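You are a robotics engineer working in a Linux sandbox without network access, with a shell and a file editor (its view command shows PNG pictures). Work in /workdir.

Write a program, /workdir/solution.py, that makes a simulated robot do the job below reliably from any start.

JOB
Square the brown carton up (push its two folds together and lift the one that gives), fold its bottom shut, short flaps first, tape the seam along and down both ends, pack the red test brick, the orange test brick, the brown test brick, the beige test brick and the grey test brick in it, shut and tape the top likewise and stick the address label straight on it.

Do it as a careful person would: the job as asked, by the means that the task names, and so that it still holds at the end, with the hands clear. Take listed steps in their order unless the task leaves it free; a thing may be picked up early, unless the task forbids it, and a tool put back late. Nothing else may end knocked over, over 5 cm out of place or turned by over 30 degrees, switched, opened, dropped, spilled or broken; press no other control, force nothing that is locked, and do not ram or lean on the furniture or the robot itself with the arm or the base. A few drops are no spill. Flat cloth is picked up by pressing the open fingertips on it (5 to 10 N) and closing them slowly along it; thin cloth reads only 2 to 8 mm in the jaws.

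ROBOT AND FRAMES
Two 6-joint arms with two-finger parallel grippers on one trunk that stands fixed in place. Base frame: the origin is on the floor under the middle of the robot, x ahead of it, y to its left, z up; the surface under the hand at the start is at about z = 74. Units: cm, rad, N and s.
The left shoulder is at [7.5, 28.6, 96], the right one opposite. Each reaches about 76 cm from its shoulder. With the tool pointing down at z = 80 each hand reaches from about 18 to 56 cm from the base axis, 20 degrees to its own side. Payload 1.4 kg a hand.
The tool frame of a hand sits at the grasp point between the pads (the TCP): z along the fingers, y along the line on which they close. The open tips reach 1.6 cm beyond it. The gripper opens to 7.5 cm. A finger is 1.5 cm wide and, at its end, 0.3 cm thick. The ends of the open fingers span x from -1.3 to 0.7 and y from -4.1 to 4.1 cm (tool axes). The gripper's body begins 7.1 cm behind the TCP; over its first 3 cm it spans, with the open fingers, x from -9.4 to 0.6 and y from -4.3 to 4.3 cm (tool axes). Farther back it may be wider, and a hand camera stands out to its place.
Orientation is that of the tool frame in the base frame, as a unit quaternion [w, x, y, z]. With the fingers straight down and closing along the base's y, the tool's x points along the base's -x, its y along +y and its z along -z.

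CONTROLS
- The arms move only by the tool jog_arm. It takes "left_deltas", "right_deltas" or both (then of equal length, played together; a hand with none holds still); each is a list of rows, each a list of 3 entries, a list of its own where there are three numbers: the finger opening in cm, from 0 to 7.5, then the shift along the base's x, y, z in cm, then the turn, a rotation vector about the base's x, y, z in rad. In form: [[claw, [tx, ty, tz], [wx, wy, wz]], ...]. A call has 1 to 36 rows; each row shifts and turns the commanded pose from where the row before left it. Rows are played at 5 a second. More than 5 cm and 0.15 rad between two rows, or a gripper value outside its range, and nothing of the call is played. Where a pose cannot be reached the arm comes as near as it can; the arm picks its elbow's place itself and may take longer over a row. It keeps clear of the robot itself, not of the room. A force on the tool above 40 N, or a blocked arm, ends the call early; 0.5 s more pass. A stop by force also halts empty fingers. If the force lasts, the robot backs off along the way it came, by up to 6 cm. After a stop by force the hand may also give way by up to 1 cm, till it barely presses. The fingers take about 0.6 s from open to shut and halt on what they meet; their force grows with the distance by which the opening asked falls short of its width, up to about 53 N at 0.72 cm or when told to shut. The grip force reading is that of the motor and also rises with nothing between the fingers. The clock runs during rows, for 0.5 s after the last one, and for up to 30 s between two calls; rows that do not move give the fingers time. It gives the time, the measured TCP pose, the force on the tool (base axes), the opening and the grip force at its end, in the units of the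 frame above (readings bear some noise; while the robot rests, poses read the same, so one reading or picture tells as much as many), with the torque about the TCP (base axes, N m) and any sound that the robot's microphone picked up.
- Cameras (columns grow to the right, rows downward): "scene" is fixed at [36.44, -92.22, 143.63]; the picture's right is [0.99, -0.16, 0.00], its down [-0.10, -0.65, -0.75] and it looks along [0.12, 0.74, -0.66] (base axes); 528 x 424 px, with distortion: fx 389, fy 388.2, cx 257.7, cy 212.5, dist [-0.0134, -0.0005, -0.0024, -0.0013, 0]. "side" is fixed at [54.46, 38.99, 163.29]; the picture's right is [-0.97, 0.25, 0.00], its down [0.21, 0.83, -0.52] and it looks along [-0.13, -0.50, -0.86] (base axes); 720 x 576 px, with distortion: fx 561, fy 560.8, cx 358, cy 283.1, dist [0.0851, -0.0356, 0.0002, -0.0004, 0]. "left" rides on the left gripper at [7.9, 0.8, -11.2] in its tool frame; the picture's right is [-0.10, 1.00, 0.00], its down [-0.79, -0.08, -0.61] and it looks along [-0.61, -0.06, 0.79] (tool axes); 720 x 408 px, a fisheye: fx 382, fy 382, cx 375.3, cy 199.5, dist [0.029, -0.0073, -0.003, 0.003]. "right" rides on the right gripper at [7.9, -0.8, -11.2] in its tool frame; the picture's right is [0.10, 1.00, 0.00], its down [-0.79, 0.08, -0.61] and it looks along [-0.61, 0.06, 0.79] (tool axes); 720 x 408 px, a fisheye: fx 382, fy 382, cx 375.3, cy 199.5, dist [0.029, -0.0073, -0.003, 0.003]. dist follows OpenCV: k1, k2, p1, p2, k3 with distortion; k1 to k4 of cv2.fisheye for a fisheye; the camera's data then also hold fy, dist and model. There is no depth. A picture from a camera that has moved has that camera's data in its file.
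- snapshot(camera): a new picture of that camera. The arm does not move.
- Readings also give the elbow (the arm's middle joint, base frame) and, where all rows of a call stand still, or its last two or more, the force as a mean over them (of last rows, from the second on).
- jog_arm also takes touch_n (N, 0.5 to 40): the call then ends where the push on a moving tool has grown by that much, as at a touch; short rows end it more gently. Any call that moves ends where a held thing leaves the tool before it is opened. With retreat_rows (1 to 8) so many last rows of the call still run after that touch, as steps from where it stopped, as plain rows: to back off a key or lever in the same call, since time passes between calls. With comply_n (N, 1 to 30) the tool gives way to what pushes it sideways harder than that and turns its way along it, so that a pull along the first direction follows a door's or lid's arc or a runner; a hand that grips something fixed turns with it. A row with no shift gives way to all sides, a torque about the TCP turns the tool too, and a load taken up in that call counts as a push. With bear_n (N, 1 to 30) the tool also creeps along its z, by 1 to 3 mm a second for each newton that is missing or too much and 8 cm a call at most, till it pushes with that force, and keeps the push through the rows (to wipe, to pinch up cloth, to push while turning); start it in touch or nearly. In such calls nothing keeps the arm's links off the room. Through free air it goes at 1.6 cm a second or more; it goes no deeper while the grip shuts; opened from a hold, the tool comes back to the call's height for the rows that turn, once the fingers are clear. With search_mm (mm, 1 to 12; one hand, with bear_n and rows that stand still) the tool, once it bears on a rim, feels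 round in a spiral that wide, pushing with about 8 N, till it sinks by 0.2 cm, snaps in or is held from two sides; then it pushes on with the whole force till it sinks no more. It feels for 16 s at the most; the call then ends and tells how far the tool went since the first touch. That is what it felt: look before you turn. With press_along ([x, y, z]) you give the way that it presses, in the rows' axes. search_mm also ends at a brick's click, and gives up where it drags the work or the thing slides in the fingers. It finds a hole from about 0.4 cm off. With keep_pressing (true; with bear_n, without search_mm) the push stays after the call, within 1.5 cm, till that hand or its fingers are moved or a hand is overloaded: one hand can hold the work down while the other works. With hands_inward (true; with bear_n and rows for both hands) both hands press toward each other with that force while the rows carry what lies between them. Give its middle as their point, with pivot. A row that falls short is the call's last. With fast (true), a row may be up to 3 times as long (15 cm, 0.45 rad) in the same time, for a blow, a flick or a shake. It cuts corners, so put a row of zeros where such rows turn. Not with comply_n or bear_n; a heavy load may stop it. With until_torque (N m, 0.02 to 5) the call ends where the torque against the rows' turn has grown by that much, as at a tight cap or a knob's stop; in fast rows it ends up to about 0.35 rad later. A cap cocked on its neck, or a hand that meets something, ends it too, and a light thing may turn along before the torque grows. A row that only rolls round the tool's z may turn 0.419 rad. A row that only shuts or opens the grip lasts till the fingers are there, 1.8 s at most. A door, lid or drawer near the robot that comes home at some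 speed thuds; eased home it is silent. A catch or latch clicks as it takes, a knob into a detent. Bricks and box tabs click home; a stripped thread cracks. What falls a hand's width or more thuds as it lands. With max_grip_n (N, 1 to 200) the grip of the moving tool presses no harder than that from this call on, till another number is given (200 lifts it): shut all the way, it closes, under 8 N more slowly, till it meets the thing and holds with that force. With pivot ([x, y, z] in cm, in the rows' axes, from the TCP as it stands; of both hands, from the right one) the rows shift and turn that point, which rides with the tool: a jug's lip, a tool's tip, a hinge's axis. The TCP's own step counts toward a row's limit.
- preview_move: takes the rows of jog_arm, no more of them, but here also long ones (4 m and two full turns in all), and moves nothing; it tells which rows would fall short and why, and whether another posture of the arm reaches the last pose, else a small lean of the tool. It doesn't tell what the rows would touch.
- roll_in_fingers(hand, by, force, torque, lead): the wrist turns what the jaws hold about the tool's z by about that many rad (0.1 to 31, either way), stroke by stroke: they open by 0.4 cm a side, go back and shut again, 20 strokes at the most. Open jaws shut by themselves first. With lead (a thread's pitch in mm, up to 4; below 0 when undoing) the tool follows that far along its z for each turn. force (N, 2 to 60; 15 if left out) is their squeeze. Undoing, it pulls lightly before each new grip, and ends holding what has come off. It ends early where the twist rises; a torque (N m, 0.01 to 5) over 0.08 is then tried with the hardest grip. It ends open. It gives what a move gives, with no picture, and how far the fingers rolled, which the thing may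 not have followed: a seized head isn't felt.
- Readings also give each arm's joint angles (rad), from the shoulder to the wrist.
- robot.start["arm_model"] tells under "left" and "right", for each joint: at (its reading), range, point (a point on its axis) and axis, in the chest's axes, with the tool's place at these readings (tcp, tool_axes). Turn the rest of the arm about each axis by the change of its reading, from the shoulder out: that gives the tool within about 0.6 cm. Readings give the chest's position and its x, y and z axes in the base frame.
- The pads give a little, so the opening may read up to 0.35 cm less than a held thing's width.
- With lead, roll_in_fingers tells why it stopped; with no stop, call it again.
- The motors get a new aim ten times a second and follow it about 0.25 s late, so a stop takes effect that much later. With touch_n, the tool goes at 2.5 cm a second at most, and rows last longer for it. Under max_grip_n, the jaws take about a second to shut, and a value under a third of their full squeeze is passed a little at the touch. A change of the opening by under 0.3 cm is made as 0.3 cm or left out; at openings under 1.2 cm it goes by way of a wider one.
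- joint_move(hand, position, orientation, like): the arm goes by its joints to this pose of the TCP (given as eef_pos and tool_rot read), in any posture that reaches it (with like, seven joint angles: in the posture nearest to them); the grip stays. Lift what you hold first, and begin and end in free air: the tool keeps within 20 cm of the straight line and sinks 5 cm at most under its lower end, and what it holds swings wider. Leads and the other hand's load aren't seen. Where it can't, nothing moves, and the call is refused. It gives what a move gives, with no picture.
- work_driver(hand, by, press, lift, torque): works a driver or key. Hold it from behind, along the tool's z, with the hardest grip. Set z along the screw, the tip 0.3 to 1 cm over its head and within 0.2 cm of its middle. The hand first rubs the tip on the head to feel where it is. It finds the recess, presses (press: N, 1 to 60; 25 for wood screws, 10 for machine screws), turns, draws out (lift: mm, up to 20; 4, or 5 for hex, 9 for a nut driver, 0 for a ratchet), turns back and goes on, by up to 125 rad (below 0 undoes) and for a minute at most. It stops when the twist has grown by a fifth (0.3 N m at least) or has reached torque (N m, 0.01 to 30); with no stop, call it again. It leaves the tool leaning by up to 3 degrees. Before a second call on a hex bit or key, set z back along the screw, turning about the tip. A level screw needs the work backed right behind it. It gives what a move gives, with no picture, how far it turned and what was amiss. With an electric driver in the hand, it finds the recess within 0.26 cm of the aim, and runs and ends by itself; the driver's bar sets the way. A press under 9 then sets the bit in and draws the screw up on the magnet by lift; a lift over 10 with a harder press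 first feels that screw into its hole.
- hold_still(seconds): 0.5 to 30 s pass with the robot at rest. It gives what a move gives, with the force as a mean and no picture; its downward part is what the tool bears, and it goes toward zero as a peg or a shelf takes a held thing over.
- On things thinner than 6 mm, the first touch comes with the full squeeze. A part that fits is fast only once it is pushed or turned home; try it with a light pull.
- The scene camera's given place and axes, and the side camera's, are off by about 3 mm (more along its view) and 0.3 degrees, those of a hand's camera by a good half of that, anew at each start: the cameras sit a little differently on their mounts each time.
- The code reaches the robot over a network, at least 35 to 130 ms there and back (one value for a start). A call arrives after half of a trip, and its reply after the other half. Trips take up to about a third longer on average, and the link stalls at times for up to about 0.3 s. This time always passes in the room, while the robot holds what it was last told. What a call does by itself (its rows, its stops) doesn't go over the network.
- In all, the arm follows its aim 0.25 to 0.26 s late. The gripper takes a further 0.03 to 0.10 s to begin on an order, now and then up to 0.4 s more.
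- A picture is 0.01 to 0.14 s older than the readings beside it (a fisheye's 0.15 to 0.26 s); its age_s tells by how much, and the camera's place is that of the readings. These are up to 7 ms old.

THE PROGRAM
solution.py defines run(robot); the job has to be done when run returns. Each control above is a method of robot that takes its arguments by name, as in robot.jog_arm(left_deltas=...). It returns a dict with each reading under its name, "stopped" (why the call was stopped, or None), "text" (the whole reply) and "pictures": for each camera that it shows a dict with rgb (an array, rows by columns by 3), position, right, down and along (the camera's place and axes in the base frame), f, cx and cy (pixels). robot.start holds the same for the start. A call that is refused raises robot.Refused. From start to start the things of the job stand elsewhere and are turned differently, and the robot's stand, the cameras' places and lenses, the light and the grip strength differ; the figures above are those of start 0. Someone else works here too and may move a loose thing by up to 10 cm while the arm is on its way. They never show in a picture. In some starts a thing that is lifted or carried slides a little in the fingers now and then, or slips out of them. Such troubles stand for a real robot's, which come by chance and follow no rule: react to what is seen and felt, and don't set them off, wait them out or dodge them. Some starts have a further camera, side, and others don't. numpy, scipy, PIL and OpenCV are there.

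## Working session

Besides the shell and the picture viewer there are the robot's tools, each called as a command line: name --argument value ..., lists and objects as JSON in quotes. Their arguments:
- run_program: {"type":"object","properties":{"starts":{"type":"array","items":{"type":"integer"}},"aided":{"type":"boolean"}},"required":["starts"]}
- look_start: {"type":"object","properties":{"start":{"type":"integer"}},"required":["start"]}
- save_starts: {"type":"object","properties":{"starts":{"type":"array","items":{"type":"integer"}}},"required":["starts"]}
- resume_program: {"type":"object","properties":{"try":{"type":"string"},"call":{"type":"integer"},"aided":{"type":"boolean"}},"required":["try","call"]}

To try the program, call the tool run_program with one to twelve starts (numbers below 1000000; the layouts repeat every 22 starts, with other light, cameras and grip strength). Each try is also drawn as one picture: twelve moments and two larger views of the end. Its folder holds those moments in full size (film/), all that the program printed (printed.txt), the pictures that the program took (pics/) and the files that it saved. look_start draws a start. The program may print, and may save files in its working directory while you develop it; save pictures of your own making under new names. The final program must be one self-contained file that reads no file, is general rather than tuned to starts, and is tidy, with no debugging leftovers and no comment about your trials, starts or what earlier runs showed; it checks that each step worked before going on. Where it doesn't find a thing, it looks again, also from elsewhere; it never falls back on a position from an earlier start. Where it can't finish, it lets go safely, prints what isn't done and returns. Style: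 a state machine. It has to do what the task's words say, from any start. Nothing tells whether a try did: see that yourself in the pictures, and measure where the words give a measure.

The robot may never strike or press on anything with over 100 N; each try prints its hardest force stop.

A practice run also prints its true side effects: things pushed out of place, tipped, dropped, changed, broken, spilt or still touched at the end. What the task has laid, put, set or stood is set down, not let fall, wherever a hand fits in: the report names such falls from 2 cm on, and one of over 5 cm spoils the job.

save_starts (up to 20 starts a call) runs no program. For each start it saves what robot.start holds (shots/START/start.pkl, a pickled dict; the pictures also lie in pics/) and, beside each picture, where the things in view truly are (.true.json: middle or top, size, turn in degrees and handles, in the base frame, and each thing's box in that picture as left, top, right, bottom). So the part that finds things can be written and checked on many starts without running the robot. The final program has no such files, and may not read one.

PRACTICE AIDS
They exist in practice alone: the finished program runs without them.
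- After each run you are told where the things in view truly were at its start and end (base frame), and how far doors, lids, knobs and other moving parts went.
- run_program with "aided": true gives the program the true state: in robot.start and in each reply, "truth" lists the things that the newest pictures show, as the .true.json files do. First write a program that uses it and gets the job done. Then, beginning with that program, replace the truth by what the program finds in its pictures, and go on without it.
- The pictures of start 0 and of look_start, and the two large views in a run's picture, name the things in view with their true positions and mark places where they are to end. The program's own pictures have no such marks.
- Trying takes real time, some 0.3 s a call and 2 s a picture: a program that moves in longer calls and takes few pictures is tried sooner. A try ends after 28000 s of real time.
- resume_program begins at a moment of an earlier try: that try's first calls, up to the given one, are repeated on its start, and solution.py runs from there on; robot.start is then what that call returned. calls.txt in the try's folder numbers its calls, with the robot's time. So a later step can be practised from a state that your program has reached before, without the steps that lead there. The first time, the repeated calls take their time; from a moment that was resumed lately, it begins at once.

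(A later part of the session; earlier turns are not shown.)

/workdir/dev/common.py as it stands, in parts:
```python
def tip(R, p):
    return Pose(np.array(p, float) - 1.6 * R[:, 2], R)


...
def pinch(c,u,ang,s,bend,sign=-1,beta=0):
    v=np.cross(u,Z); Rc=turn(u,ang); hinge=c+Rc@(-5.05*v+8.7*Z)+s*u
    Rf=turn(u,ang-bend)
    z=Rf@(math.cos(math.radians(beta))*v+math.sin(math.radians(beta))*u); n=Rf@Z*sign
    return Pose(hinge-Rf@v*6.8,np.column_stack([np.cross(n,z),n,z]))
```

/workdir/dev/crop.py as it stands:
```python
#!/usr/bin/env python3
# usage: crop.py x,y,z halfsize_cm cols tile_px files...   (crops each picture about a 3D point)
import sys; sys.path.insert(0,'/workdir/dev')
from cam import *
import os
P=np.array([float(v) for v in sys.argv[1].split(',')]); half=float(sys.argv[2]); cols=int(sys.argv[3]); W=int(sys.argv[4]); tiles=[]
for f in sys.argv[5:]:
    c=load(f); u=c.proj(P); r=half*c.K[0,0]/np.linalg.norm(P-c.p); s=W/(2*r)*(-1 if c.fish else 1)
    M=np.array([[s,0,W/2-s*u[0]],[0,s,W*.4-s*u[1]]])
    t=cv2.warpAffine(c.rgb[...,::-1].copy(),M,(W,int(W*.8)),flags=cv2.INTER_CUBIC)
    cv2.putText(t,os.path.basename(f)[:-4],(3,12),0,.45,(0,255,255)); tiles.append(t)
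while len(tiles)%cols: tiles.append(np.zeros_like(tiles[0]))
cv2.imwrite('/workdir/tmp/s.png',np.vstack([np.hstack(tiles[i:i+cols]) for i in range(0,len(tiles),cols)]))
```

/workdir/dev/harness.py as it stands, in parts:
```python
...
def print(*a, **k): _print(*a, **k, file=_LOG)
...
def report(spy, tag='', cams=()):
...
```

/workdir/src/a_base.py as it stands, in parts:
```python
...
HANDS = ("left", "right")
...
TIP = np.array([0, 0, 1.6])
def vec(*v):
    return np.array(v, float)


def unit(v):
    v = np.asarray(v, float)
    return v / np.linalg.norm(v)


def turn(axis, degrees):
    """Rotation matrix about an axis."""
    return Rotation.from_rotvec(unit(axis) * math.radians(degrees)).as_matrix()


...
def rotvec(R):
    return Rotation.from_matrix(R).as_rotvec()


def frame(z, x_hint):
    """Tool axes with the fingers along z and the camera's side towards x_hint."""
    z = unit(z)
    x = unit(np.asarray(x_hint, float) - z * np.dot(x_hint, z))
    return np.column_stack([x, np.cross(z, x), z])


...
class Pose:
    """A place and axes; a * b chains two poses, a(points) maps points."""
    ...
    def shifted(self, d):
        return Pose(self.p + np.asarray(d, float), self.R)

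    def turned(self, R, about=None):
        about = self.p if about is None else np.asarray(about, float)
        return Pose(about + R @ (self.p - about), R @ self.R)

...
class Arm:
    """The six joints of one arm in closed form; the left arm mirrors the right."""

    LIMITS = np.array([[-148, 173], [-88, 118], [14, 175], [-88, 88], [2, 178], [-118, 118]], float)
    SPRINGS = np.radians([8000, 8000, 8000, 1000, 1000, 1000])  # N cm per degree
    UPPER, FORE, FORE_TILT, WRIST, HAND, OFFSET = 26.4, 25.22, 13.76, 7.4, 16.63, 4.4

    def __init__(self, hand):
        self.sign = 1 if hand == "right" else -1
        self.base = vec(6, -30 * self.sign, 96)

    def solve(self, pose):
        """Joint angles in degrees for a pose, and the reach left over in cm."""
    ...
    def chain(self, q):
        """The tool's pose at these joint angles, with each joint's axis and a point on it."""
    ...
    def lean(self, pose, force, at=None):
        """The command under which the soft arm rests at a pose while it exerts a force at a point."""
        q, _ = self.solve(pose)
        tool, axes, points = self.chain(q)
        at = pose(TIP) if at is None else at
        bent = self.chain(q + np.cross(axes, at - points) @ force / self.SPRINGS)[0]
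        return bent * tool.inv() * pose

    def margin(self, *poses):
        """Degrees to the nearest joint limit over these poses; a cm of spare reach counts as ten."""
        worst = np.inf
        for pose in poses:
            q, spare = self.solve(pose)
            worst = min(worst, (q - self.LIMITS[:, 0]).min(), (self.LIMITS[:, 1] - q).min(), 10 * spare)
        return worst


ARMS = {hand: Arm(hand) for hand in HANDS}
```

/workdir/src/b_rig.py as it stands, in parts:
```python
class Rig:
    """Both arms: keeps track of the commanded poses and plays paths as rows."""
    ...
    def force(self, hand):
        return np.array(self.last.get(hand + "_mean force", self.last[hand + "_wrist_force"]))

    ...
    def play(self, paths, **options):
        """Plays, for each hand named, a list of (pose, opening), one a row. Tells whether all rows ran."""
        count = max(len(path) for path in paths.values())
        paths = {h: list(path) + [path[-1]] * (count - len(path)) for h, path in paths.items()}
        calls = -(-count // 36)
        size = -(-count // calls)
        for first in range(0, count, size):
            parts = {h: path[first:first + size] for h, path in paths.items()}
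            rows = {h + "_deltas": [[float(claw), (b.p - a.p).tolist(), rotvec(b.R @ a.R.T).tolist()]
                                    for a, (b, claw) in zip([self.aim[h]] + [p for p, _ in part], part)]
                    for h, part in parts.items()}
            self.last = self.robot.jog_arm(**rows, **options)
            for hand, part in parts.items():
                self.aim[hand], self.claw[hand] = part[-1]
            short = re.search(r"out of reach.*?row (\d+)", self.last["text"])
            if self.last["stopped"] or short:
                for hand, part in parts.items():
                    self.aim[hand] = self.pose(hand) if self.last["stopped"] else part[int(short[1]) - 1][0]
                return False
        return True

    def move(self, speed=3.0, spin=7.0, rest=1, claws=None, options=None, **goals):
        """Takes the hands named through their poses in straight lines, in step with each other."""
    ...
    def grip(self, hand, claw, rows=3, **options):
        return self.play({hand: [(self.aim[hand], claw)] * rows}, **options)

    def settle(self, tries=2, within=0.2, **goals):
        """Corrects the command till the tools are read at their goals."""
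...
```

```bash
cd /workdir; dev/o 170; python3 dev/crop.py 41,-25,95 24 5 260 $(ls $(dev/l)/pics/*side.png | sed -n '2,8p')
```

```text
0 [(53, array([ 41.,  25.,  87.,  16.,  55., -30.])), (-7, array([ -35.,   19.,   89.,   87.,   31., -125.]))]
45 [(43, array([ 47.,  39.,  61.,  35.,  64., -31.])), (15, array([ -23.,    9.,  100.,   68.,   40., -103.]))]
90 [(8, array([ 51.,  57.,  34.,  53.,  70., -32.])), (26, array([-13.,   7., 109.,  54.,  51., -92.]))]
120 [(-3, array([ 51.,  70.,  14.,  67.,  74., -33.])), (28, array([-11.,  10., 112.,  49.,  58., -90.]))]
140 [(-6, array([ 51.,  72.,  14.,  70.,  76., -34.])), (27, array([-11.,  13., 112.,  48.,  63., -91.]))]
   TRUE ready kbf 0; fbf 0; lbf 0; ltf 0; lw 87; rbf -0; rtf -0; rw 87; carton [32.2, -24.4, 87.6] yaw -91.0 tilt 90
  F [-5.93  6.93 -2.61] [ 3.58 -4.51  2.36] err [0.08 0.09 0.77] [-2.08  1.02  2.23]
   TRUE 30 kbf 0; kw 94; fbf 0; lbf 2; ltf 0; lw 86; rbf 1; rw 86; carton [32.3, -26.7, 87.6] yaw -92.0 tilt 90
  F [-3.67  5.58 -0.89] [ 4.39 -4.22  2.52] err [0.1  0.04 0.96] [-2.07  0.98  2.34]
   TRUE 60 kbf 0; kw 94; fbf 0; lbf 2; ltf 0; lw 86; rbf 1; rw 86; carton [32.3, -29.5, 87.6] yaw -92.0 tilt 90
  F [-0.95  2.99  1.29] [ 1.41 -3.52  3.36] err [0.36 0.06 1.55] [-1.9   0.62  2.84]
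   TRUE 90 kbf 0; kw 98; fbf 0; lbf 5; ltf 0; lw 82; rbf 2; rw 82; carton [32.5, -30.0, 87.6] yaw -91.0 tilt 90
  F [ 6.2  -6.23  1.82] [-3.42  5.12 -3.36] err [-0.3  -0.29 -0.92] [-2.32  1.24  2.2 ]
   TRUE released kbf 0; kw 102; fbf -0; lbf 1; ltf 0; lw 78; rbf 2; rw 78; carton [32.4, -30.1, 87.6] yaw -91.0 tilt 90
  F [ 2.6 -2.1  2. ] [-1.3 -3.5  5.6] err [ 0.44 -0.5   3.47] [-1.69  0.05  3.5 ]
   TRUE 120 kbf 0; kw 102; fbf -0; lbf 9; ltf 0; lw 78; rbf 3; rw 78; carton [32.5, -29.9, 87.6] yaw -91.0 tilt 90
  F [ 7.21 -7.68  2.26] [-2.68  3.09 -2.14] err [-0.33 -0.32 -0.15] [-2.32  1.19  2.39]
   TRUE released kbf 0; kw 110; fbf -1; lbf 1; ltf 0; lw 70; rbf 1; rw 70; carton [31.8, -29.6, 87.6] yaw -90.0 tilt 90
  F [-0.59  3.05  5.61] [-3.81  0.59  7.77] err [ 0.46 -1.02  3.99] [-2.2   0.22  3.88]
   TRUE 140 kbf 0; kw 111; fbf -1; lbf 9; ltf 0; lw 69; rbf -0; rw 69; carton [32.1, -29.4, 87.6] yaw -90.0 tilt 90
  F [-0.8  1.9  4.9] [-0.5 -0.7  6.1] err [ 0.47 -0.6   3.38] [-2.19 -0.18  3.32]
   TRUE released kbf 0; kw 111; fbf -1; lbf 9; ltf 0; lw 69; rbf -0; rw 69; carton [32.1, -29.4, 87.6] yaw -90.0 tilt 90
```

View /workdir/tmp/s.png

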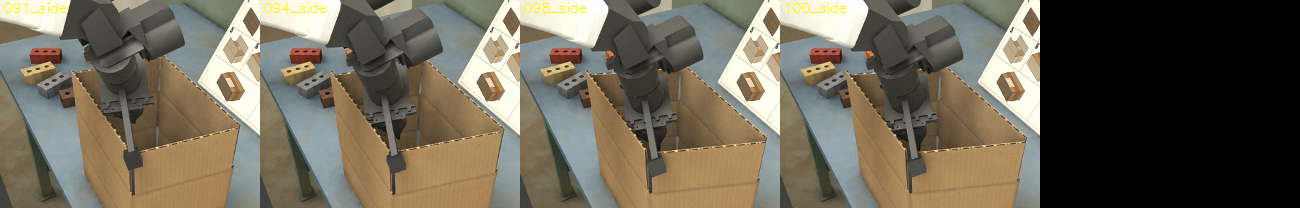

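```bash
cd /workdir; python3 - <<'E'
s=open('src/a_base.py').read()
s=s.replace('''    def margin(self, *poses):''','''    def nearest(self, pose):
        """The pose itself if it is within reach, else one that keeps its fingertips and gives up some of its turn."""
        low, high = (self.LIMITS + self.RESERVE).T
        q, spare = self.solve(pose)
        if spare > 0 and (low <= q).all() and (q <= high).all():
            return pose

        def miss(angles):
            tool = self.chain(angles)[0]
            return np.r_[tool(TIP) - pose(TIP), 4 * rotvec(tool.R @ pose.R.T)]

        return self.chain(least_squares(miss, np.clip(q, low + 0.1, high - 0.1), bounds=(low, high), max_nfev=25).x)[0]

    def margin(self, *poses):''')
s=s.replace('''    SPRINGS =''','''    RESERVE = np.array([[3, -3], [3, -3], [12, -3], [3, -3], [3, -3], [3, -3]], float)
    SPRINGS =''')
open('src/a_base.py','w').write(s)
s=open('src/b_rig.py').read()
s=s.replace('''        count = max(len(path) for path in paths.values())
''','''        paths = {h: [(ARMS[h].nearest(pose), claw) for pose, claw in path] for h, path in paths.items()}
        count = max(len(path) for path in paths.values())
''')
open('src/b_rig.py','w').write(s)
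E
dev/x 19 59 <<'E'
def experiment(spy, rig):
    spy.verbose=False
    c=vec(41.2,-24.7,92.3); u=turn(Z,89)@X; v=np.cross(u,Z)
    def pose(s,th,r=6.3,off=0.):
        t=math.radians(th); d=-s*math.sin(t)*u+math.cos(t)*Z; n=s*math.cos(t)*u+math.sin(t)*Z
        p=c+s*12.2*u+r*d+(0.5+off)*n
        el=np.interp(th,[0,90,140],[30,42,45] if s>0 else [40,52,68]); e=math.radians(el)
        z=math.cos(e)*unit(-s*u+(0.25 if s>0 else np.interp(th,[0,90],[.8,.3]))*v)-math.sin(e)*Z
        return tip(frame(z,s*u-Z-(0 if s>0 else np.interp(th,[0,90],[.6,0]))*v),p)
    def both(th,**k): return dict(left=pose(1,th,**k),right=pose(-1,th,**k))
    for th in (0,45,90,120,140): b=both(th); print(th,[round(ARMS[h].margin(b[h])) for h in HANDS])
    b=both(0,off=3); rig.move(**{h:[p.shifted(7*Z),p] for h,p in b.items()},claws={'left':0,'right':0},spin=6); rig.settle(**b); report(spy,'ready',['side'])
    def sweep(*ths):
        rig.move(left=[pose(1,min(t,100)) for t in ths],right=[pose(-1,t) for t in ths],speed=1,rest=2)
        print('  F',rig.force('left').round(),rig.force('right').round(),'err',rig.pose('left').p-rig.aim['left'].p,rig.pose('right').p-rig.aim['right'].p)
    sweep(0,15,30); report(spy,'30')
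    sweep(45,60); report(spy,'60',['side'])
    sweep(75,90,100); report(spy,'100',['side'])
    sweep(70,50,30,20); report(spy,'released')
    sweep(40,60,80,100,125); report(spy,'125',['side'])
    sweep(100,80,60,40); report(spy,'released')
    sweep(60,80,100,120,150); report(spy,'150',['side'])
    sweep(120,100,80,60,45); report(spy,'released',['side'])
E
```

```text
built e17
```

resume_program --try "019_start4" --call 59 --aided true

```text
start 4: the program ran to its end; ended at 201 s after 17 calls; force stops 0; side effects: carton left bottom is still touched; picture: runs/021_start4/film.png
truly, at the start (base frame, cm): brown carton middle [47.0, -11.5, 74.2], turned -90.0 degrees; test brick middle [41.1, 32.6, 75.6], turned -29.0 degrees; brown carton inside top [42.5, -11.5, 82.8], turned -90.0 degrees; test brick middle [56.7, 25.4, 75.6], turned 179.0 degrees; test brick middle [41.7, 8.1, 75.6], turned 173.0 degrees; test brick middle [36.0, 24.0, 75.6], turned 2.0 degrees; test brick middle [38.1, 16.0, 75.6], turned 20.0 degrees; address label middle [58.5, 13.0, 81.5], turned -90.0 degrees; brown carton left bottom flap middle [38.0, -8.0, 74.9], turned to 0.0 degrees (shut 90.0, open 0.0); brown carton front bottom flap middle [37.6, -11.5, 74.2], turned to 0.0 degrees (shut 90.0, open 0.0); brown carton left wall middle [47.0, -8.0, 74.9], turned to 2.0 degrees (shut 90.0, open 0.0); brown carton back bottom flap middle [37.6, -28.5, 75.2], turned to 0.0 degrees (shut 90.0, open 0.0); brown carton right bottom flap middle [38.0, -32.0, 74.5], turned to -0.0 degrees (shut 90.0, open 0.0); brown carton left top flap middle [56.0, -8.0, 74.9], turned to 0.0 degrees (shut 90.0, open 0.0); brown carton back wall middle [47.0, -28.5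, 75.2], turned to 178.0 degrees (shut 90.0, open 0.0); label feeder middle [61.1, 13.0, 77.7], turned -90.0 degrees
truly, at the end (base frame, cm): brown carton middle [33.1, -24.5, 87.6], turned -93.0 degrees; test brick middle [41.1, 32.6, 75.6], turned -29.0 degrees; brown carton inside top [41.7, -25.0, 92.1], turned -93.0 degrees; test brick middle [56.7, 25.4, 75.6], turned 179.0 degrees; test brick middle [41.7, 8.1, 75.6], turned 173.0 degrees; test brick middle [36.0, 24.0, 75.6], turned 2.0 degrees; test brick middle [38.1, 16.0, 75.6], turned 20.0 degrees; address label middle [58.5, 13.0, 81.5], turned -90.0 degrees; brown carton left bottom flap middle [42.1, -16.4, 95.0], turned to 51.6 degrees (shut 90.0, open 0.0); brown carton right bottom flap middle [41.4, -33.3, 93.8], turned to 69.8 degrees (shut 90.0, open 0.0); brown carton left wall middle [42.3, -13.0, 87.6], turned to 88.3 degrees (shut 90.0, open 0.0); brown carton front bottom flap middle [33.1, -24.5, 97.0], turned to 0.4 degrees (shut 90.0, open 0.0); brown carton right wall middle [41.1, -37.4, 87.6], turned to 88.3 degrees (shut 90.0, open 0.0); brown carton back bottom flap middle [50.4, -25.9, 97.0], turned to 0.4 degrees (shut 90.0, open 0.0); brown carton back wall middle [50.4, -25.9, 87.6], turned to 91.7 degrees (shut 90.0, open 0.0); brown carton left top flap middle [42.3, -13.0, 78.7], turned to 0.0 degrees (shut 90.0, open 0.0)
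truly, parts that move: brown carton left bottom flap turns from 90 (shut) to 0 (open) degrees: 0 at the start, 0 to 86.8 on the way, 51.6 at the end; brown carton front bottom flap turns from 90 (shut) to 0 (open) degrees: 0 at the start, 0 to 0.4 on the way, 0.4 at the end; brown carton left wall turns from 90 (shut) to 0 (open) degrees: 2 at the start, 2 to 89.4 on the way, 88.3 at the end; brown carton back bottom flap turns from 90 (shut) to 0 (open) degrees: 0 at the start, 0 to 0.4 on the way, 0.4 at the end; brown carton right bottom flap turns from 90 (shut) to 0 (open) degrees: -0 at the start, -0 to 130 on the way, 69.8 at the end; brown carton left top flap turns from 90 (shut) to 0 (open) degrees: 0 at the start, 0 to 0 on the way, 0 at the end; brown carton back wall turns from 90 (shut) to 0 (open) degrees: 178 at the start, 90.6 to 178 on the way, 91.7 at the end; brown carton right wall turns from 90 (shut) to 0 (open) degrees: 87.4 at the start, 87.4 to 89.4 on the way, 88.3 at the end
```

```bash
cd /workdir; dev/o 150; python3 dev/crop.py 41,-25,95 26 6 210 $(ls $(dev/l)/pics/*side.png | sed -n '2,8p')
```

```text
0 [59, 26]
45 [61, 25]
90 [52, 21]
120 [55, 25]
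140 [60, 25]
   TRUE ready kbf 0; fbf 0; lbf 0; ltf 0; lw 87; rbf -0; rtf -0; rw 87; carton [32.2, -24.4, 87.6] yaw -91.0 tilt 90
  F [-5. 10. -1.] [ 1. -6.  2.] err [0.36 1.05 0.81] [ 0.11 -0.78  0.12]
   TRUE 30 kbf 0; kw 92; fbf 0; lbf 20; ltf 0; lw 88; rbf 18; rw 88; carton [32.8, -23.5, 87.6] yaw -92.0 tilt 90
  F [-6. 11.  1.] [-3. -3.  2.] err [0.45 0.92 1.4 ] [ 0.42 -0.86  0.92]
   TRUE 60 kbf 0; kw 91; fbf 0; lbf 47; ltf 0; lw 89; rbf 43; rw 89; carton [33.0, -23.6, 87.6] yaw -92.0 tilt 90
  F [-1.  4.  5.] [-1. -3.  5.] err [0.5  0.33 2.53] [ 0.59 -0.02  1.59]
   TRUE 100 kbf 0; kw 91; fbf 0; lbf 84; ltf 0; lw 89; rbf 85; rw 89; carton [33.1, -23.6, 87.6] yaw -92.0 tilt 90
  F [ 6. -6.  1.] [ 1.  1. -2.] err [-0.35 -0.39 -0.88] [-0.47  0.67 -0.6 ]
   TRUE released kbf 0; kw 91; fbf 0; lbf 44; ltf 0; lw 89; rbf 44; rw 89; carton [32.6, -23.6, 87.6] yaw -92.0 tilt 90
  F [-4.  7.  3.] [ 0. -0.  5.] err [ 0.25 -0.05  2.26] [0.18 1.21 1.5 ]
   TRUE 125 kbf 0; kw 91; fbf 0; lbf 87; lw 89; rbf 110; rtf -0; rw 89; carton [33.0, -23.9, 87.6] yaw -93.0 tilt 90
  F [ 6. -7.  2.] [-0.  1. -3.] err [-0.02 -0.48 -0.6 ] [-0.5   0.78 -0.67]
   TRUE released kbf 0; kw 92; fbf 0; lbf 50; ltf 0; lw 88; rbf 58; rw 88; carton [33.0, -24.0, 87.6] yaw -93.0 tilt 90
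  F [-4.  7.  2.] [-1.  1.  4.] err [ 0.23 -0.4   2.35] [0.04 1.53 1.25]
   TRUE 150 kbf 0; kw 91; fbf 0; lbf 86; lw 89; rbf 130; rtf -0; rw 89; carton [33.1, -24.5, 87.6] yaw -93.0 tilt 90
  F [ 7. -8.  2.] [ 0.  0. -3.] err [-0.14 -0.49 -0.53] [-0.48  0.75 -0.65]
   TRUE released kbf 0; kw 92; fbf 0; lbf 52; ltf 0; lw 88; rbf 70; rw 88; carton [33.1, -24.5, 87.6] yaw -93.0 tilt 90
```

View /workdir/tmp/s.png

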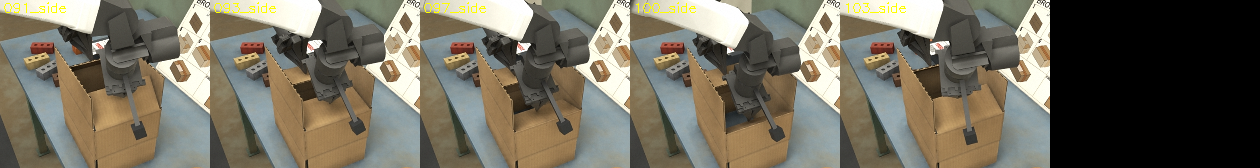

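```bash
cd /workdir
dev/x 21 76 <<'E'
def experiment(spy, rig):
    spy.verbose=False
    c=vec(41.7,-25.1,92.7); u=turn(Z,87)@X; v=np.cross(u,Z)
    RL=frame(unit(-u+.35*v)*.74-.67*Z,u-Z)
    def near(th,r=6.3,off=0.):
        t=math.radians(th); d=math.sin(t)*v+math.cos(t)*Z; n=-math.cos(t)*v+math.sin(t)*Z
        e=math.radians(np.interp(th,[0,90],[45,55]))
        return tip(frame(math.cos(e)*unit(v+.3*u)-math.sin(e)*Z,-Z),c-8.7*v-5*u+r*d+(.5+off)*n)
    print([round(ARMS['right'].margin(near(t))) for t in (0,45,90)])
    hold=ARMS['left'].lean(tip(RL,c+6.5*u+3.5*v),-4*Z)
    rig.move(left=[tip(RL,c+8*u+3.5*v+6*Z),hold],right=[rig.aim['right'].shifted(10*Z)],speed=1.5)
    rig.move(right=[near(0,off=3).shifted(7*Z),near(0,off=3)]); rig.settle(right=near(0,off=3)); report(spy,'ready',['side'])
    def sweep(*ths):
        rig.move(right=[near(t) for t in ths],speed=1,rest=2)
        print('  F',rig.force('left').round(),rig.force('right').round(),'err',rig.pose('right').p-rig.aim['right'].p)
    for t in (10,25,40,60,80,100): sweep(t); report(spy,'%d'%t,['side'] if t in (25,60,100) else [])
    sweep(70,40,20); report(spy,'released')
    rig.move(left=tip(RL,c+12*u+3.5*v+10*Z)); report(spy,'left off',['side'])
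E
```

```text
built e18
```

resume_program --try "021_start4" --call 76 --aided true

```text
start 4: the program ran to its end; ended at 224 s after 16 calls; force stops 0; side effects: none; picture: runs/022_start4/film.png
truly, at the start (base frame, cm): brown carton middle [47.0, -11.5, 74.2], turned -90.0 degrees; test brick middle [41.1, 32.6, 75.6], turned -29.0 degrees; brown carton inside top [42.5, -11.5, 82.8], turned -90.0 degrees; test brick middle [56.7, 25.4, 75.6], turned 179.0 degrees; test brick middle [41.7, 8.1, 75.6], turned 173.0 degrees; test brick middle [36.0, 24.0, 75.6], turned 2.0 degrees; test brick middle [38.1, 16.0, 75.6], turned 20.0 degrees; address label middle [58.5, 13.0, 81.5], turned -90.0 degrees; brown carton left bottom flap middle [38.0, -8.0, 74.9], turned to 0.0 degrees (shut 90.0, open 0.0); brown carton front bottom flap middle [37.6, -11.5, 74.2], turned to 0.0 degrees (shut 90.0, open 0.0); brown carton left wall middle [47.0, -8.0, 74.9], turned to 2.0 degrees (shut 90.0, open 0.0); brown carton back bottom flap middle [37.6, -28.5, 75.2], turned to 0.0 degrees (shut 90.0, open 0.0); brown carton right bottom flap middle [38.0, -32.0, 74.5], turned to -0.0 degrees (shut 90.0, open 0.0); brown carton left top flap middle [56.0, -8.0, 74.9], turned to 0.0 degrees (shut 90.0, open 0.0); brown carton back wall middle [47.0, -28.5, 75.2], turned to 178.0 degrees (shut 90.0, open 0.0); label feeder middle [61.1, 13.0, 77.7], turned -90.0 degrees
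truly, at the end (base frame, cm): brown carton middle [38.9, -27.5, 87.6], turned -74.0 degrees; test brick middle [41.1, 32.6, 75.6], turned -29.0 degrees; brown carton inside top [47.2, -25.1, 92.1], turned -74.0 degrees; test brick middle [56.7, 25.4, 75.6], turned 179.0 degrees; test brick middle [41.7, 8.1, 75.6], turned 173.0 degrees; test brick middle [36.0, 24.0, 75.6], turned 2.0 degrees; test brick middle [38.1, 16.0, 75.6], turned 20.0 degrees; address label middle [58.5, 13.0, 81.5], turned -90.0 degrees; brown carton front bottom flap middle [39.0, -27.5, 97.0], turned to 1.1 degrees (shut 90.0, open 0.0); brown carton left bottom flap middle [44.8, -17.1, 94.7], turned to 55.9 degrees (shut 90.0, open 0.0); brown carton left wall middle [43.9, -13.7, 87.6], turned to 88.0 degrees (shut 90.0, open 0.0); brown carton back bottom flap middle [55.7, -23.2, 97.0], turned to 0.4 degrees (shut 90.0, open 0.0); brown carton right bottom flap middle [49.7, -33.1, 93.8], turned to 69.6 degrees (shut 90.0, open 0.0); brown carton back wall middle [55.7, -23.2, 87.6], turned to 92.0 degrees (shut 90.0, open 0.0); brown carton front top flap middle [39.0, -27.5, 78.3], turned to 0.9 degrees (shut 90.0, open 0.0); brown carton right wall middle [50.8, -37.1, 87.6], turned to 88.0 degrees (shut 90.0, open 0.0)
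truly, parts that move: brown carton left bottom flap turns from 90 (shut) to 0 (open) degrees: 0 at the start, 0 to 94.5 on the way, 55.9 at the end; brown carton front bottom flap turns from 90 (shut) to 0 (open) degrees: 0 at the start, 0 to 7.7 on the way, 1.1 at the end; brown carton left wall turns from 90 (shut) to 0 (open) degrees: 2 at the start, 2 to 89.4 on the way, 88 at the end; brown carton back bottom flap turns from 90 (shut) to 0 (open) degrees: 0 at the start, 0 to 0.4 on the way, 0.4 at the end; brown carton right bottom flap turns from 90 (shut) to 0 (open) degrees: -0 at the start, -0 to 130 on the way, 69.6 at the end; brown carton left top flap turns from 90 (shut) to 0 (open) degrees: 0 at the start, 0 to 0 on the way, 0 at the end; brown carton back wall turns from 90 (shut) to 0 (open) degrees: 178 at the start, 90.6 to 178 on the way, 92 at the end; brown carton right wall turns from 90 (shut) to 0 (open) degrees: 87.4 at the start, 87.4 to 89.4 on the way, 88 at the end
```

```bash
cd /workdir; dev/o 150; python3 dev/crop.py 41,-25,95 24 5 250 $(ls $(dev/l)/pics/*side.png | sed -n '2,8p')
```

```text
[42, 50, 50]
   TRUE ready kbf 0; ktf 2; kw 92; fbf 0; lbf 93; ltf 0; lw 88; rbf 70; carton [33.2, -24.6, 87.6] yaw -93.0 tilt 90
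  F [-4.  4.  3.] [-3. -1. -4.] err [-0.76  0.68 -0.43]
   TRUE 10 kbf 0; kw 92; fbf 1; lbf 94; ltf 0; lw 88; rbf 70; rw 88; carton [33.3, -24.6, 87.6] yaw -92.0 tilt 90
  F [-3.  4.  4.] [-5. -1. -4.] err [-1.    0.61 -0.45]
   TRUE 25 kbf 0; kw 92; fbf 3; lbf 94; ltf 0; lw 88; rbf 70; rw 88; carton [34.2, -25.6, 87.6] yaw -89.0 tilt 90
  F [-3.  4.  3.] [-5. -1. -2.] err [-1.09  0.52 -0.3 ]
   TRUE 40 kbf 0; kw 92; fbf 4; lbf 94; ltf 0; lw 88; rbf 70; rw 88; carton [35.4, -26.4, 87.6] yaw -85.0 tilt 90
  F [-2.  3.  4.] [-5. -2. -2.] err [-1.06  0.43 -0.15]
   TRUE 60 kbf 0; kw 92; fbf 4; lbf 94; ltf 0; lw 88; rbf 70; rw 88; carton [37.0, -27.4, 87.6] yaw -80.0 tilt 90
  F [-3.  4.  4.] [-5. -2.  1.] err [-0.76  0.41  0.34]
   TRUE 80 kbf 0; kw 92; fbf 6; lbf 94; ltf 0; lw 88; rbf 70; rw 88; carton [38.3, -27.9, 87.6] yaw -75.0 tilt 90
  F [-2.  4.  3.] [-2. -2.  6.] err [-0.06  0.47  1.28]
   TRUE 100 kbf 0; kw 92; fbf 8; ftf -1; lbf 94; ltf 0; lw 88; rbf 70; carton [39.4, -28.0, 87.6] yaw -73.0 tilt 90
  F [-3.  3.  3.] [3. 0. 2.] err [0.18 0.52 0.38]
   TRUE released kbf 0; kw 92; fbf 2; ftf 1; lbf 94; ltf 0; lw 88; rbf 70; carton [39.1, -28.0, 87.6] yaw -73.0 tilt 90
   TRUE left off kbf 0; kw 92; fbf 1; ftf 1; lbf 56; lw 88; rbf 70; rw 88; carton [38.9, -27.5, 87.6] yaw -74.0 tilt 90
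```

View /workdir/tmp/s.png

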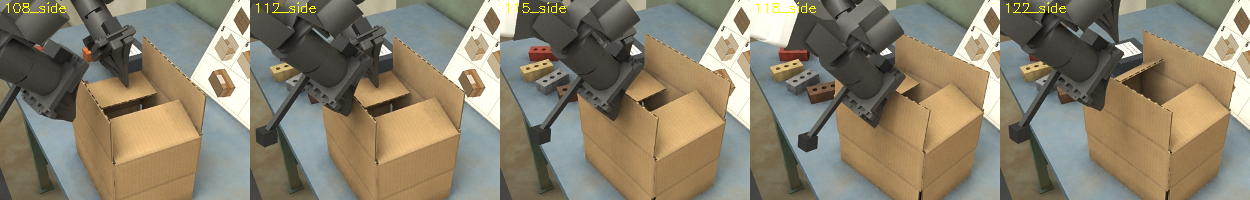

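```bash
cd /workdir; dev/x 21 76 <<'E'
def experiment(spy, rig):
    spy.verbose=False
    c=vec(41.7,-25.1,92.7); u=turn(Z,87)@X; v=np.cross(u,Z); R=ARMS['right']
    RL=frame(unit(-u+.3*v)*.88-.47*Z,u-Z)
    hold=ARMS['left'].lean(tip(RL,c+7*u-3.5*v),-4*Z)
    rig.move(left=[tip(RL,c+9*u-3.5*v+7*Z),hold],right=[rig.aim['right'].shifted(12*Z)],speed=1.5)
    def far(b,f=0): P=pinch(c-5.05*Z,u,90,-5,b); return R.lean(P,-f*Z,c+8.7*v-5*u)
    print([round(R.margin(far(b))) for b in (15,30,60)])
    def attempt():
        P=far(18).shifted(1.5*v); up=P.shifted(5*Z-1*v).turned(turn(u,-12))
        rig.move(right=[up,P],claws={'right':7.5},speed=2); rig.settle(right=P); report(spy,'ready',['side'])
        rig.move(right=far(10,2),speed=.5,claws={'right':0},rest=3); report(spy,'pinched')
        for b in (20,30,45,60):
            rig.move(right=far(b,6),speed=.7,rest=2); seen=report(spy,'bend %d'%b,['side']); print('   F',rig.force('right').round(),rig.last['right_moment'])
            if seen['brown carton back bottom flap']['now']<b-27: break
        return seen['brown carton back bottom flap']['now']
    a=attempt()
    rig.move(right=far(25),speed=1); rig.grip('right',4); report(spy,'open')
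    rig.move(right=rig.aim['right'].shifted(-6*rig.aim['right'].R[:,2]).turned(turn(u,-15))); 
    rig.move(left=tip(RL,c+12*u-3.5*v+10*Z)); report(spy,'left off',['side'])
E
```

```text
built e19
```

resume_program --try "021_start4" --call 76 --aided true

```text
start 4: the program ran to its end; ended at 226 s after 17 calls; force stops 0; side effects: none; picture: runs/023_start4/film.png
truly, at the start (base frame, cm): brown carton middle [47.0, -11.5, 74.2], turned -90.0 degrees; test brick middle [41.1, 32.6, 75.6], turned -29.0 degrees; brown carton inside top [42.5, -11.5, 82.8], turned -90.0 degrees; test brick middle [56.7, 25.4, 75.6], turned 179.0 degrees; test brick middle [41.7, 8.1, 75.6], turned 173.0 degrees; test brick middle [36.0, 24.0, 75.6], turned 2.0 degrees; test brick middle [38.1, 16.0, 75.6], turned 20.0 degrees; address label middle [58.5, 13.0, 81.5], turned -90.0 degrees; brown carton left bottom flap middle [38.0, -8.0, 74.9], turned to 0.0 degrees (shut 90.0, open 0.0); brown carton front bottom flap middle [37.6, -11.5, 74.2], turned to 0.0 degrees (shut 90.0, open 0.0); brown carton left wall middle [47.0, -8.0, 74.9], turned to 2.0 degrees (shut 90.0, open 0.0); brown carton back bottom flap middle [37.6, -28.5, 75.2], turned to 0.0 degrees (shut 90.0, open 0.0); brown carton right bottom flap middle [38.0, -32.0, 74.5], turned to -0.0 degrees (shut 90.0, open 0.0); brown carton left top flap middle [56.0, -8.0, 74.9], turned to 0.0 degrees (shut 90.0, open 0.0); brown carton back wall middle [47.0, -28.5, 75.2], turned to 178.0 degrees (shut 90.0, open 0.0); label feeder middle [61.1, 13.0, 77.7], turned -90.0 degrees
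truly, at the end (base frame, cm): brown carton middle [31.5, -24.9, 87.6], turned -97.0 degrees; test brick middle [41.1, 32.6, 75.6], turned -29.0 degrees; brown carton inside top [40.1, -25.9, 92.1], turned -97.0 degrees; test brick middle [56.7, 25.4, 75.6], turned 179.0 degrees; test brick middle [41.7, 8.1, 75.6], turned 173.0 degrees; test brick middle [36.0, 24.0, 75.6], turned 2.0 degrees; test brick middle [38.1, 16.0, 75.6], turned 20.0 degrees; address label middle [58.5, 13.0, 81.5], turned -90.0 degrees; brown carton back bottom flap middle [48.5, -26.6, 97.0], turned to 2.8 degrees (shut 90.0, open 0.0); brown carton left bottom flap middle [41.1, -17.2, 94.8], turned to 55.4 degrees (shut 90.0, open 0.0); brown carton right bottom flap middle [39.1, -33.8, 93.8], turned to 69.7 degrees (shut 90.0, open 0.0); brown carton left wall middle [41.5, -13.7, 87.6], turned to 90.8 degrees (shut 90.0, open 0.0); brown carton front bottom flap middle [31.4, -24.9, 97.0], turned to -0.2 degrees (shut 90.0, open 0.0); brown carton back wall middle [48.7, -26.6, 87.6], turned to 89.2 degrees (shut 90.0, open 0.0); brown carton right wall middle [38.7, -37.9, 87.6], turned to 90.8 degrees (shut 90.0, open 0.0); brown carton left top flap middle [41.5, -13.6, 78.6], turned to -0.5 degrees (shut 90.0, open 0.0)
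truly, parts that move: brown carton left bottom flap turns from 90 (shut) to 0 (open) degrees: 0 at the start, 0 to 89.9 on the way, 55.4 at the end; brown carton front bottom flap turns from 90 (shut) to 0 (open) degrees: 0 at the start, -0.2 to 0.4 on the way, -0.2 at the end; brown carton left wall turns from 90 (shut) to 0 (open) degrees: 2 at the start, 2 to 92.3 on the way, 90.8 at the end; brown carton back bottom flap turns from 90 (shut) to 0 (open) degrees: 0 at the start, 0 to 15.2 on the way, 2.8 at the end; brown carton right bottom flap turns from 90 (shut) to 0 (open) degrees: -0 at the start, -0 to 72.3 on the way, 69.7 at the end; brown carton left top flap turns from 90 (shut) to 0 (open) degrees: 0 at the start, -0.5 to 0 on the way, -0.5 at the end; brown carton back wall turns from 90 (shut) to 0 (open) degrees: 178 at the start, 87.7 to 178 on the way, 89.2 at the end; brown carton right wall turns from 90 (shut) to 0 (open) degrees: 88.3 at the start, 88.3 to 92.3 on the way, 90.8 at the end
```

```bash
cd /workdir; dev/o 150; python3 dev/crop.py 41,-25,95 24 6 220 $(ls $(dev/l)/pics/*side.png | sed -n '2,8p')
```

```text
[22, 37, 28]
   TRUE ready kbf 0; kw 91; fbf 0; lbf 88; ltf 0; lw 89; rbf 70; rw 89; carton [33.2, -24.8, 87.6] yaw -93.0 tilt 90
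   TRUE pinched kbf 7; kw 88; fbf 0; lbf 89; ltf 0; lw 92; rbf 70; rw 92; carton [32.6, -25.0, 87.6] yaw -95.0 tilt 90
   TRUE bend 20 kbf 13; kw 88; fbf 0; lbf 89; ltf 0; lw 92; rbf 70; rw 92; carton [31.4, -25.0, 87.5] yaw -95.0 tilt 90
   F [ 7.  0. 11.] [0.16, 0.68, -0.07]
   TRUE bend 30 kbf 14; kw 88; fbf -0; lbf 89; ltf -0; lw 92; rbf 70; rw 92; carton [30.0, -24.9, 87.2] yaw -95.0 tilt 87
   F [ 5.  1. 19.] [0.18, 2.21, -0.38]
   TRUE bend 45 kbf 15; kw 88; fbf -0; lbf 89; ltf -0; lw 92; rbf 71; rw 92; carton [30.0, -24.9, 87.2] yaw -95.0 tilt 87
   F [ 3.  1. 22.] [0.36, 2.9, -0.47]
   TRUE open kbf 4; kw 88; fbf -0; lbf 90; ltf -0; lw 92; rbf 70; rw 92; carton [31.2, -24.9, 87.6] yaw -97.0 tilt 90
   TRUE left off kbf 3; kw 89; fbf -0; lbf 55; ltf -0; lw 91; rbf 70; rw 91; carton [31.5, -24.9, 87.6] yaw -97.0 tilt 90
```

View /workdir/tmp/s.png

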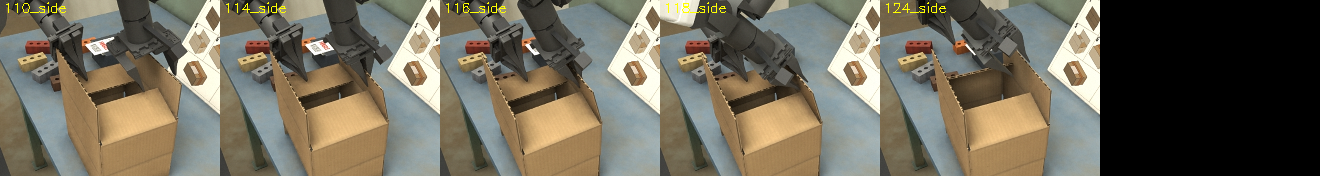

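```bash
cd /workdir
dev/x 21 76 <<'E'
def experiment(spy, rig):
    spy.verbose=False
    c=vec(41.7,-25.1,92.3); u=turn(Z,87)@X; v=np.cross(u,Z); R=ARMS['right']
    RL=frame(unit(-u+.3*v)*.88-.47*Z,u-Z)
    hold=ARMS['left'].lean(tip(RL,c+7.5*u-2.5*v),-4*Z)
    def pose(th,r=6.3,f=0):
        s=-1; t=math.radians(th); d=-s*math.sin(t)*u+math.cos(t)*Z; n=s*math.cos(t)*u+math.sin(t)*Z
        e=math.radians(np.interp(th,[0,90,140],[40,55,75]))
        return R.lean(tip(frame(math.cos(e)*unit(u+.3*v)-math.sin(e)*Z,s*u-Z),c+s*12.2*u+r*d+.5*n),-f*n)
    rig.move(left=[tip(RL,c+9*u-2.5*v+7*Z),hold],speed=1.5)
    for top,wait in ((150,1),(150,20),(150,60)):
        rig.move(right=[pose(60),pose(90,f=3),pose(120,f=4),pose(top,f=4)],speed=1,rest=2); report(spy,'over',['side'] if wait==1 else []); print('  F',rig.force('right').round())
        for k in range(max(1,wait//20)): rig.last=spy.hold_still(seconds=min(wait,20))
        rig.move(right=[pose(t) for t in (120,90,50)],speed=1.5,rest=2); report(spy,'after %d s'%wait)
    for k in range(2): rig.last=spy.hold_still(seconds=15); report(spy,'waiting')
E
```

```text
built e20
```

resume_program --try "021_start4" --call 76 --aided true

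```text
start 4: the program ran to its end; ended at 340 s after 15 calls; force stops 0; side effects: carton left bottom is still touched; carton front bottom is still touched; picture: runs/024_start4/film.png
truly, at the start (base frame, cm): brown carton middle [47.0, -11.5, 74.2], turned -90.0 degrees; test brick middle [41.1, 32.6, 75.6], turned -29.0 degrees; brown carton inside top [42.5, -11.5, 82.8], turned -90.0 degrees; test brick middle [56.7, 25.4, 75.6], turned 179.0 degrees; test brick middle [41.7, 8.1, 75.6], turned 173.0 degrees; test brick middle [36.0, 24.0, 75.6], turned 2.0 degrees; test brick middle [38.1, 16.0, 75.6], turned 20.0 degrees; address label middle [58.5, 13.0, 81.5], turned -90.0 degrees; brown carton left bottom flap middle [38.0, -8.0, 74.9], turned to 0.0 degrees (shut 90.0, open 0.0); brown carton front bottom flap middle [37.6, -11.5, 74.2], turned to 0.0 degrees (shut 90.0, open 0.0); brown carton left wall middle [47.0, -8.0, 74.9], turned to 2.0 degrees (shut 90.0, open 0.0); brown carton back bottom flap middle [37.6, -28.5, 75.2], turned to 0.0 degrees (shut 90.0, open 0.0); brown carton right bottom flap middle [38.0, -32.0, 74.5], turned to -0.0 degrees (shut 90.0, open 0.0); brown carton left top flap middle [56.0, -8.0, 74.9], turned to 0.0 degrees (shut 90.0, open 0.0); brown carton back wall middle [47.0, -28.5, 75.2], turned to 178.0 degrees (shut 90.0, open 0.0); label feeder middle [61.1, 13.0, 77.7], turned -90.0 degrees
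truly, at the end (base frame, cm): brown carton middle [33.1, -24.6, 87.6], turned -93.0 degrees; test brick middle [41.1, 32.6, 75.6], turned -29.0 degrees; brown carton inside top [41.7, -25.1, 92.1], turned -93.0 degrees; test brick middle [56.7, 25.4, 75.6], turned 179.0 degrees; test brick middle [41.7, 8.1, 75.6], turned 173.0 degrees; test brick middle [36.0, 24.0, 75.6], turned 2.0 degrees; test brick middle [38.1, 16.0, 75.6], turned 20.0 degrees; address label middle [58.5, 13.0, 81.5], turned -90.0 degrees; brown carton left bottom flap middle [42.0, -17.4, 91.6], turned to 99.2 degrees (shut 90.0, open 0.0); brown carton right bottom flap middle [41.5, -33.1, 92.3], turned to 90.2 degrees (shut 90.0, open 0.0); brown carton left wall middle [42.4, -13.1, 87.6], turned to 88.4 degrees (shut 90.0, open 0.0); brown carton front bottom flap middle [33.1, -24.6, 97.0], turned to 0.4 degrees (shut 90.0, open 0.0); brown carton right wall middle [41.2, -37.5, 87.6], turned to 88.4 degrees (shut 90.0, open 0.0); brown carton back bottom flap middle [50.4, -25.9, 97.0], turned to 0.4 degrees (shut 90.0, open 0.0); brown carton left top flap middle [42.4, -13.1, 78.7], turned to 0.0 degrees (shut 90.0, open 0.0); brown carton back wall middle [50.4, -25.9, 87.6], turned to 91.6 degrees (shut 90.0, open 0.0)
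truly, parts that move: brown carton left bottom flap turns from 90 (shut) to 0 (open) degrees: 0 at the start, 0 to 99.2 on the way, 99.2 at the end; brown carton front bottom flap turns from 90 (shut) to 0 (open) degrees: 0 at the start, 0 to 0.4 on the way, 0.4 at the end; brown carton left wall turns from 90 (shut) to 0 (open) degrees: 2 at the start, 2 to 88.4 on the way, 88.4 at the end; brown carton back bottom flap turns from 90 (shut) to 0 (open) degrees: 0 at the start, 0 to 0.4 on the way, 0.4 at the end; brown carton right bottom flap turns from 90 (shut) to 0 (open) degrees: -0 at the start, -0 to 147.9 on the way, 90.2 at the end; brown carton left top flap turns from 90 (shut) to 0 (open) degrees: 0 at the start, 0 to 0 on the way, 0 at the end; brown carton back wall turns from 90 (shut) to 0 (open) degrees: 178 at the start, 91.6 to 178 on the way, 91.6 at the end; brown carton right wall turns from 90 (shut) to 0 (open) degrees: 88.3 at the start, 88.3 to 88.4 on the way, 88.4 at the end
```

```bash
cd /workdir; dev/o 150
```

```text
   TRUE over kbf 0; kw 92; fbf 0; lbf 92; lw 88; rbf 145; rtf -0; rw 88; carton [33.1, -24.6, 87.6] yaw -93.0 tilt 90
  F [0. 2. 4.]
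   TRUE after 1 s kbf 0; kw 92; fbf 0; lbf 93; ltf 0; lw 88; rbf 83; rw 88; carton [33.1, -24.6, 87.6] yaw -93.0 tilt 90
   TRUE over kbf 0; kw 92; fbf 0; lbf 94; lw 88; rbf 147; rtf -0; rw 88; carton [33.1, -24.6, 87.6] yaw -93.0 tilt 90
  F [-1.  2.  4.]
   TRUE after 20 s kbf 0; kw 92; fbf 0; lbf 97; ltf 0; lw 88; rbf 90; rw 88; carton [33.1, -24.6, 87.6] yaw -93.0 tilt 90
   TRUE over kbf 0; kw 92; fbf 0; lbf 97; lw 88; rbf 148; rtf -0; rw 88; carton [33.1, -24.6, 87.6] yaw -93.0 tilt 90
  F [0. 1. 3.]
   TRUE after 60 s kbf 0; kw 92; fbf 0; lbf 99; ltf 0; lw 88; rbf 90; rw 88; carton [33.1, -24.6, 87.6] yaw -93.0 tilt 90
   TRUE waiting kbf 0; kw 92; fbf 0; lbf 99; ltf 0; lw 88; rbf 90; rw 88; carton [33.1, -24.6, 87.6] yaw -93.0 tilt 90
   TRUE waiting kbf 0; kw 92; fbf 0; lbf 99; ltf 0; lw 88; rbf 90; rw 88; carton [33.1, -24.6, 87.6] yaw -93.0 tilt 90
```

```bash
cd /workdir
dev/x 24 91 <<'E'
def experiment(spy, rig):
    spy.verbose=False
    box=Pose((41.7,-25.1,92.7),turn(Z,-3)); R=ARMS['right']; L=ARMS['left']
    def at(h,Rt,p,f=(0,0,0)): return ARMS[h].lean(box*tip(Rt,p),box.R@vec(*f))
    def aim(az,el,xh): e=math.radians(el); return frame(math.cos(e)*(turn(Z,az)@X)-math.sin(e)*Z,xh)
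    def on(out,half,dz,th,r,off):
        t=math.radians(th); n=math.cos(t)*out+math.sin(t)*Z
        return half*out+dz*Z+r*(math.cos(t)*Z-math.sin(t)*out)+off*n, n
    RP=aim(70,72,-Y)
    def poke(s,th,f=0):
        p,n=on(s*Y,12.2,-.4,th,6.3,.5); return at('right',RP,p,-f*n)
    RL=aim(-75,28,-Z)
    rig.move(left=at('left',RL,(0,16,9)),right=[rig.aim['right'].shifted(3*Z)],speed=1.5)
    rig.move(right=[poke(1,30).shifted(-2*Y+Z),poke(1,40)]); report(spy,'ready',['side'])
    print([round(R.margin(poke(1,t))) for t in (40,90,150)])
    rig.move(right=[poke(1,60),poke(1,90,3),poke(1,120,4),poke(1,148,4)],speed=1,rest=2); report(spy,'over',['side'])
    rig.last=spy.hold_still(seconds=8)
    rig.move(right=[poke(1,120),poke(1,90),poke(1,60),poke(1,60).shifted(8*Z)],speed=1.5); seen=report(spy,'released')
    def near(th,off=.5,f=0):
        p,n=on(-X,8.7,0,th,6.3,off); return at('right',aim(25,np.interp(th,[0,90],[45,55]),-Z),p+2*Y,-f*n)
    def far(th,off=.5,f=0):
        p,n=on(X,8.7,0,th,6.3,off); return at('left',aim(np.interp(th,[0,90],[-100,-85]),25,-X-.3*Z),p+6*Y,-f*n)
    print([(round(R.margin(near(t))),round(L.margin(far(t)))) for t in (0,45,90)])
    rig.move(right=[near(0,3).shifted(7*Z),near(0,3)],left=[far(0,3).shifted(7*Z),far(0,3)]); rig.settle(right=near(0,3),left=far(0,3)); report(spy,'ready',['side'])
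    for ths,f in (((0,15,30),3),((45,60),4),((75,90),5)):
        rig.move(right=[near(t,f=f) for t in ths],left=[far(t,f=f) for t in ths],speed=1,rest=2); report(spy,str(ths),['side'])
    rig.last=spy.hold_still(seconds=6)
    rig.move(right=[near(60),near(30),near(30).shifted(5*Z-6*Y-4*X)],left=[far(60),far(30),far(30).shifted(4*Z+3*Y)],speed=1.5); report(spy,'released',['side'])
    RH=aim(-90,28,-Z)
    print(L.margin(at('left',RH,(0,9,0))))
    rig.move(left=at('left',RH,(0,9,8)),claws={'left':7.5},right=Pose((36,-50,100),frame(.3*X-Z,-X))); rig.settle(left=at('left',RH,(0,9,8)))
    rig.move(left=[at('left',RH,(0,9,4),(0,0,-5)),at('left',RH,(0,9,.3),(0,0,-12))],speed=1,rest=2); report(spy,'held',['side','left','scene'])
E
```

```text
built e21
```

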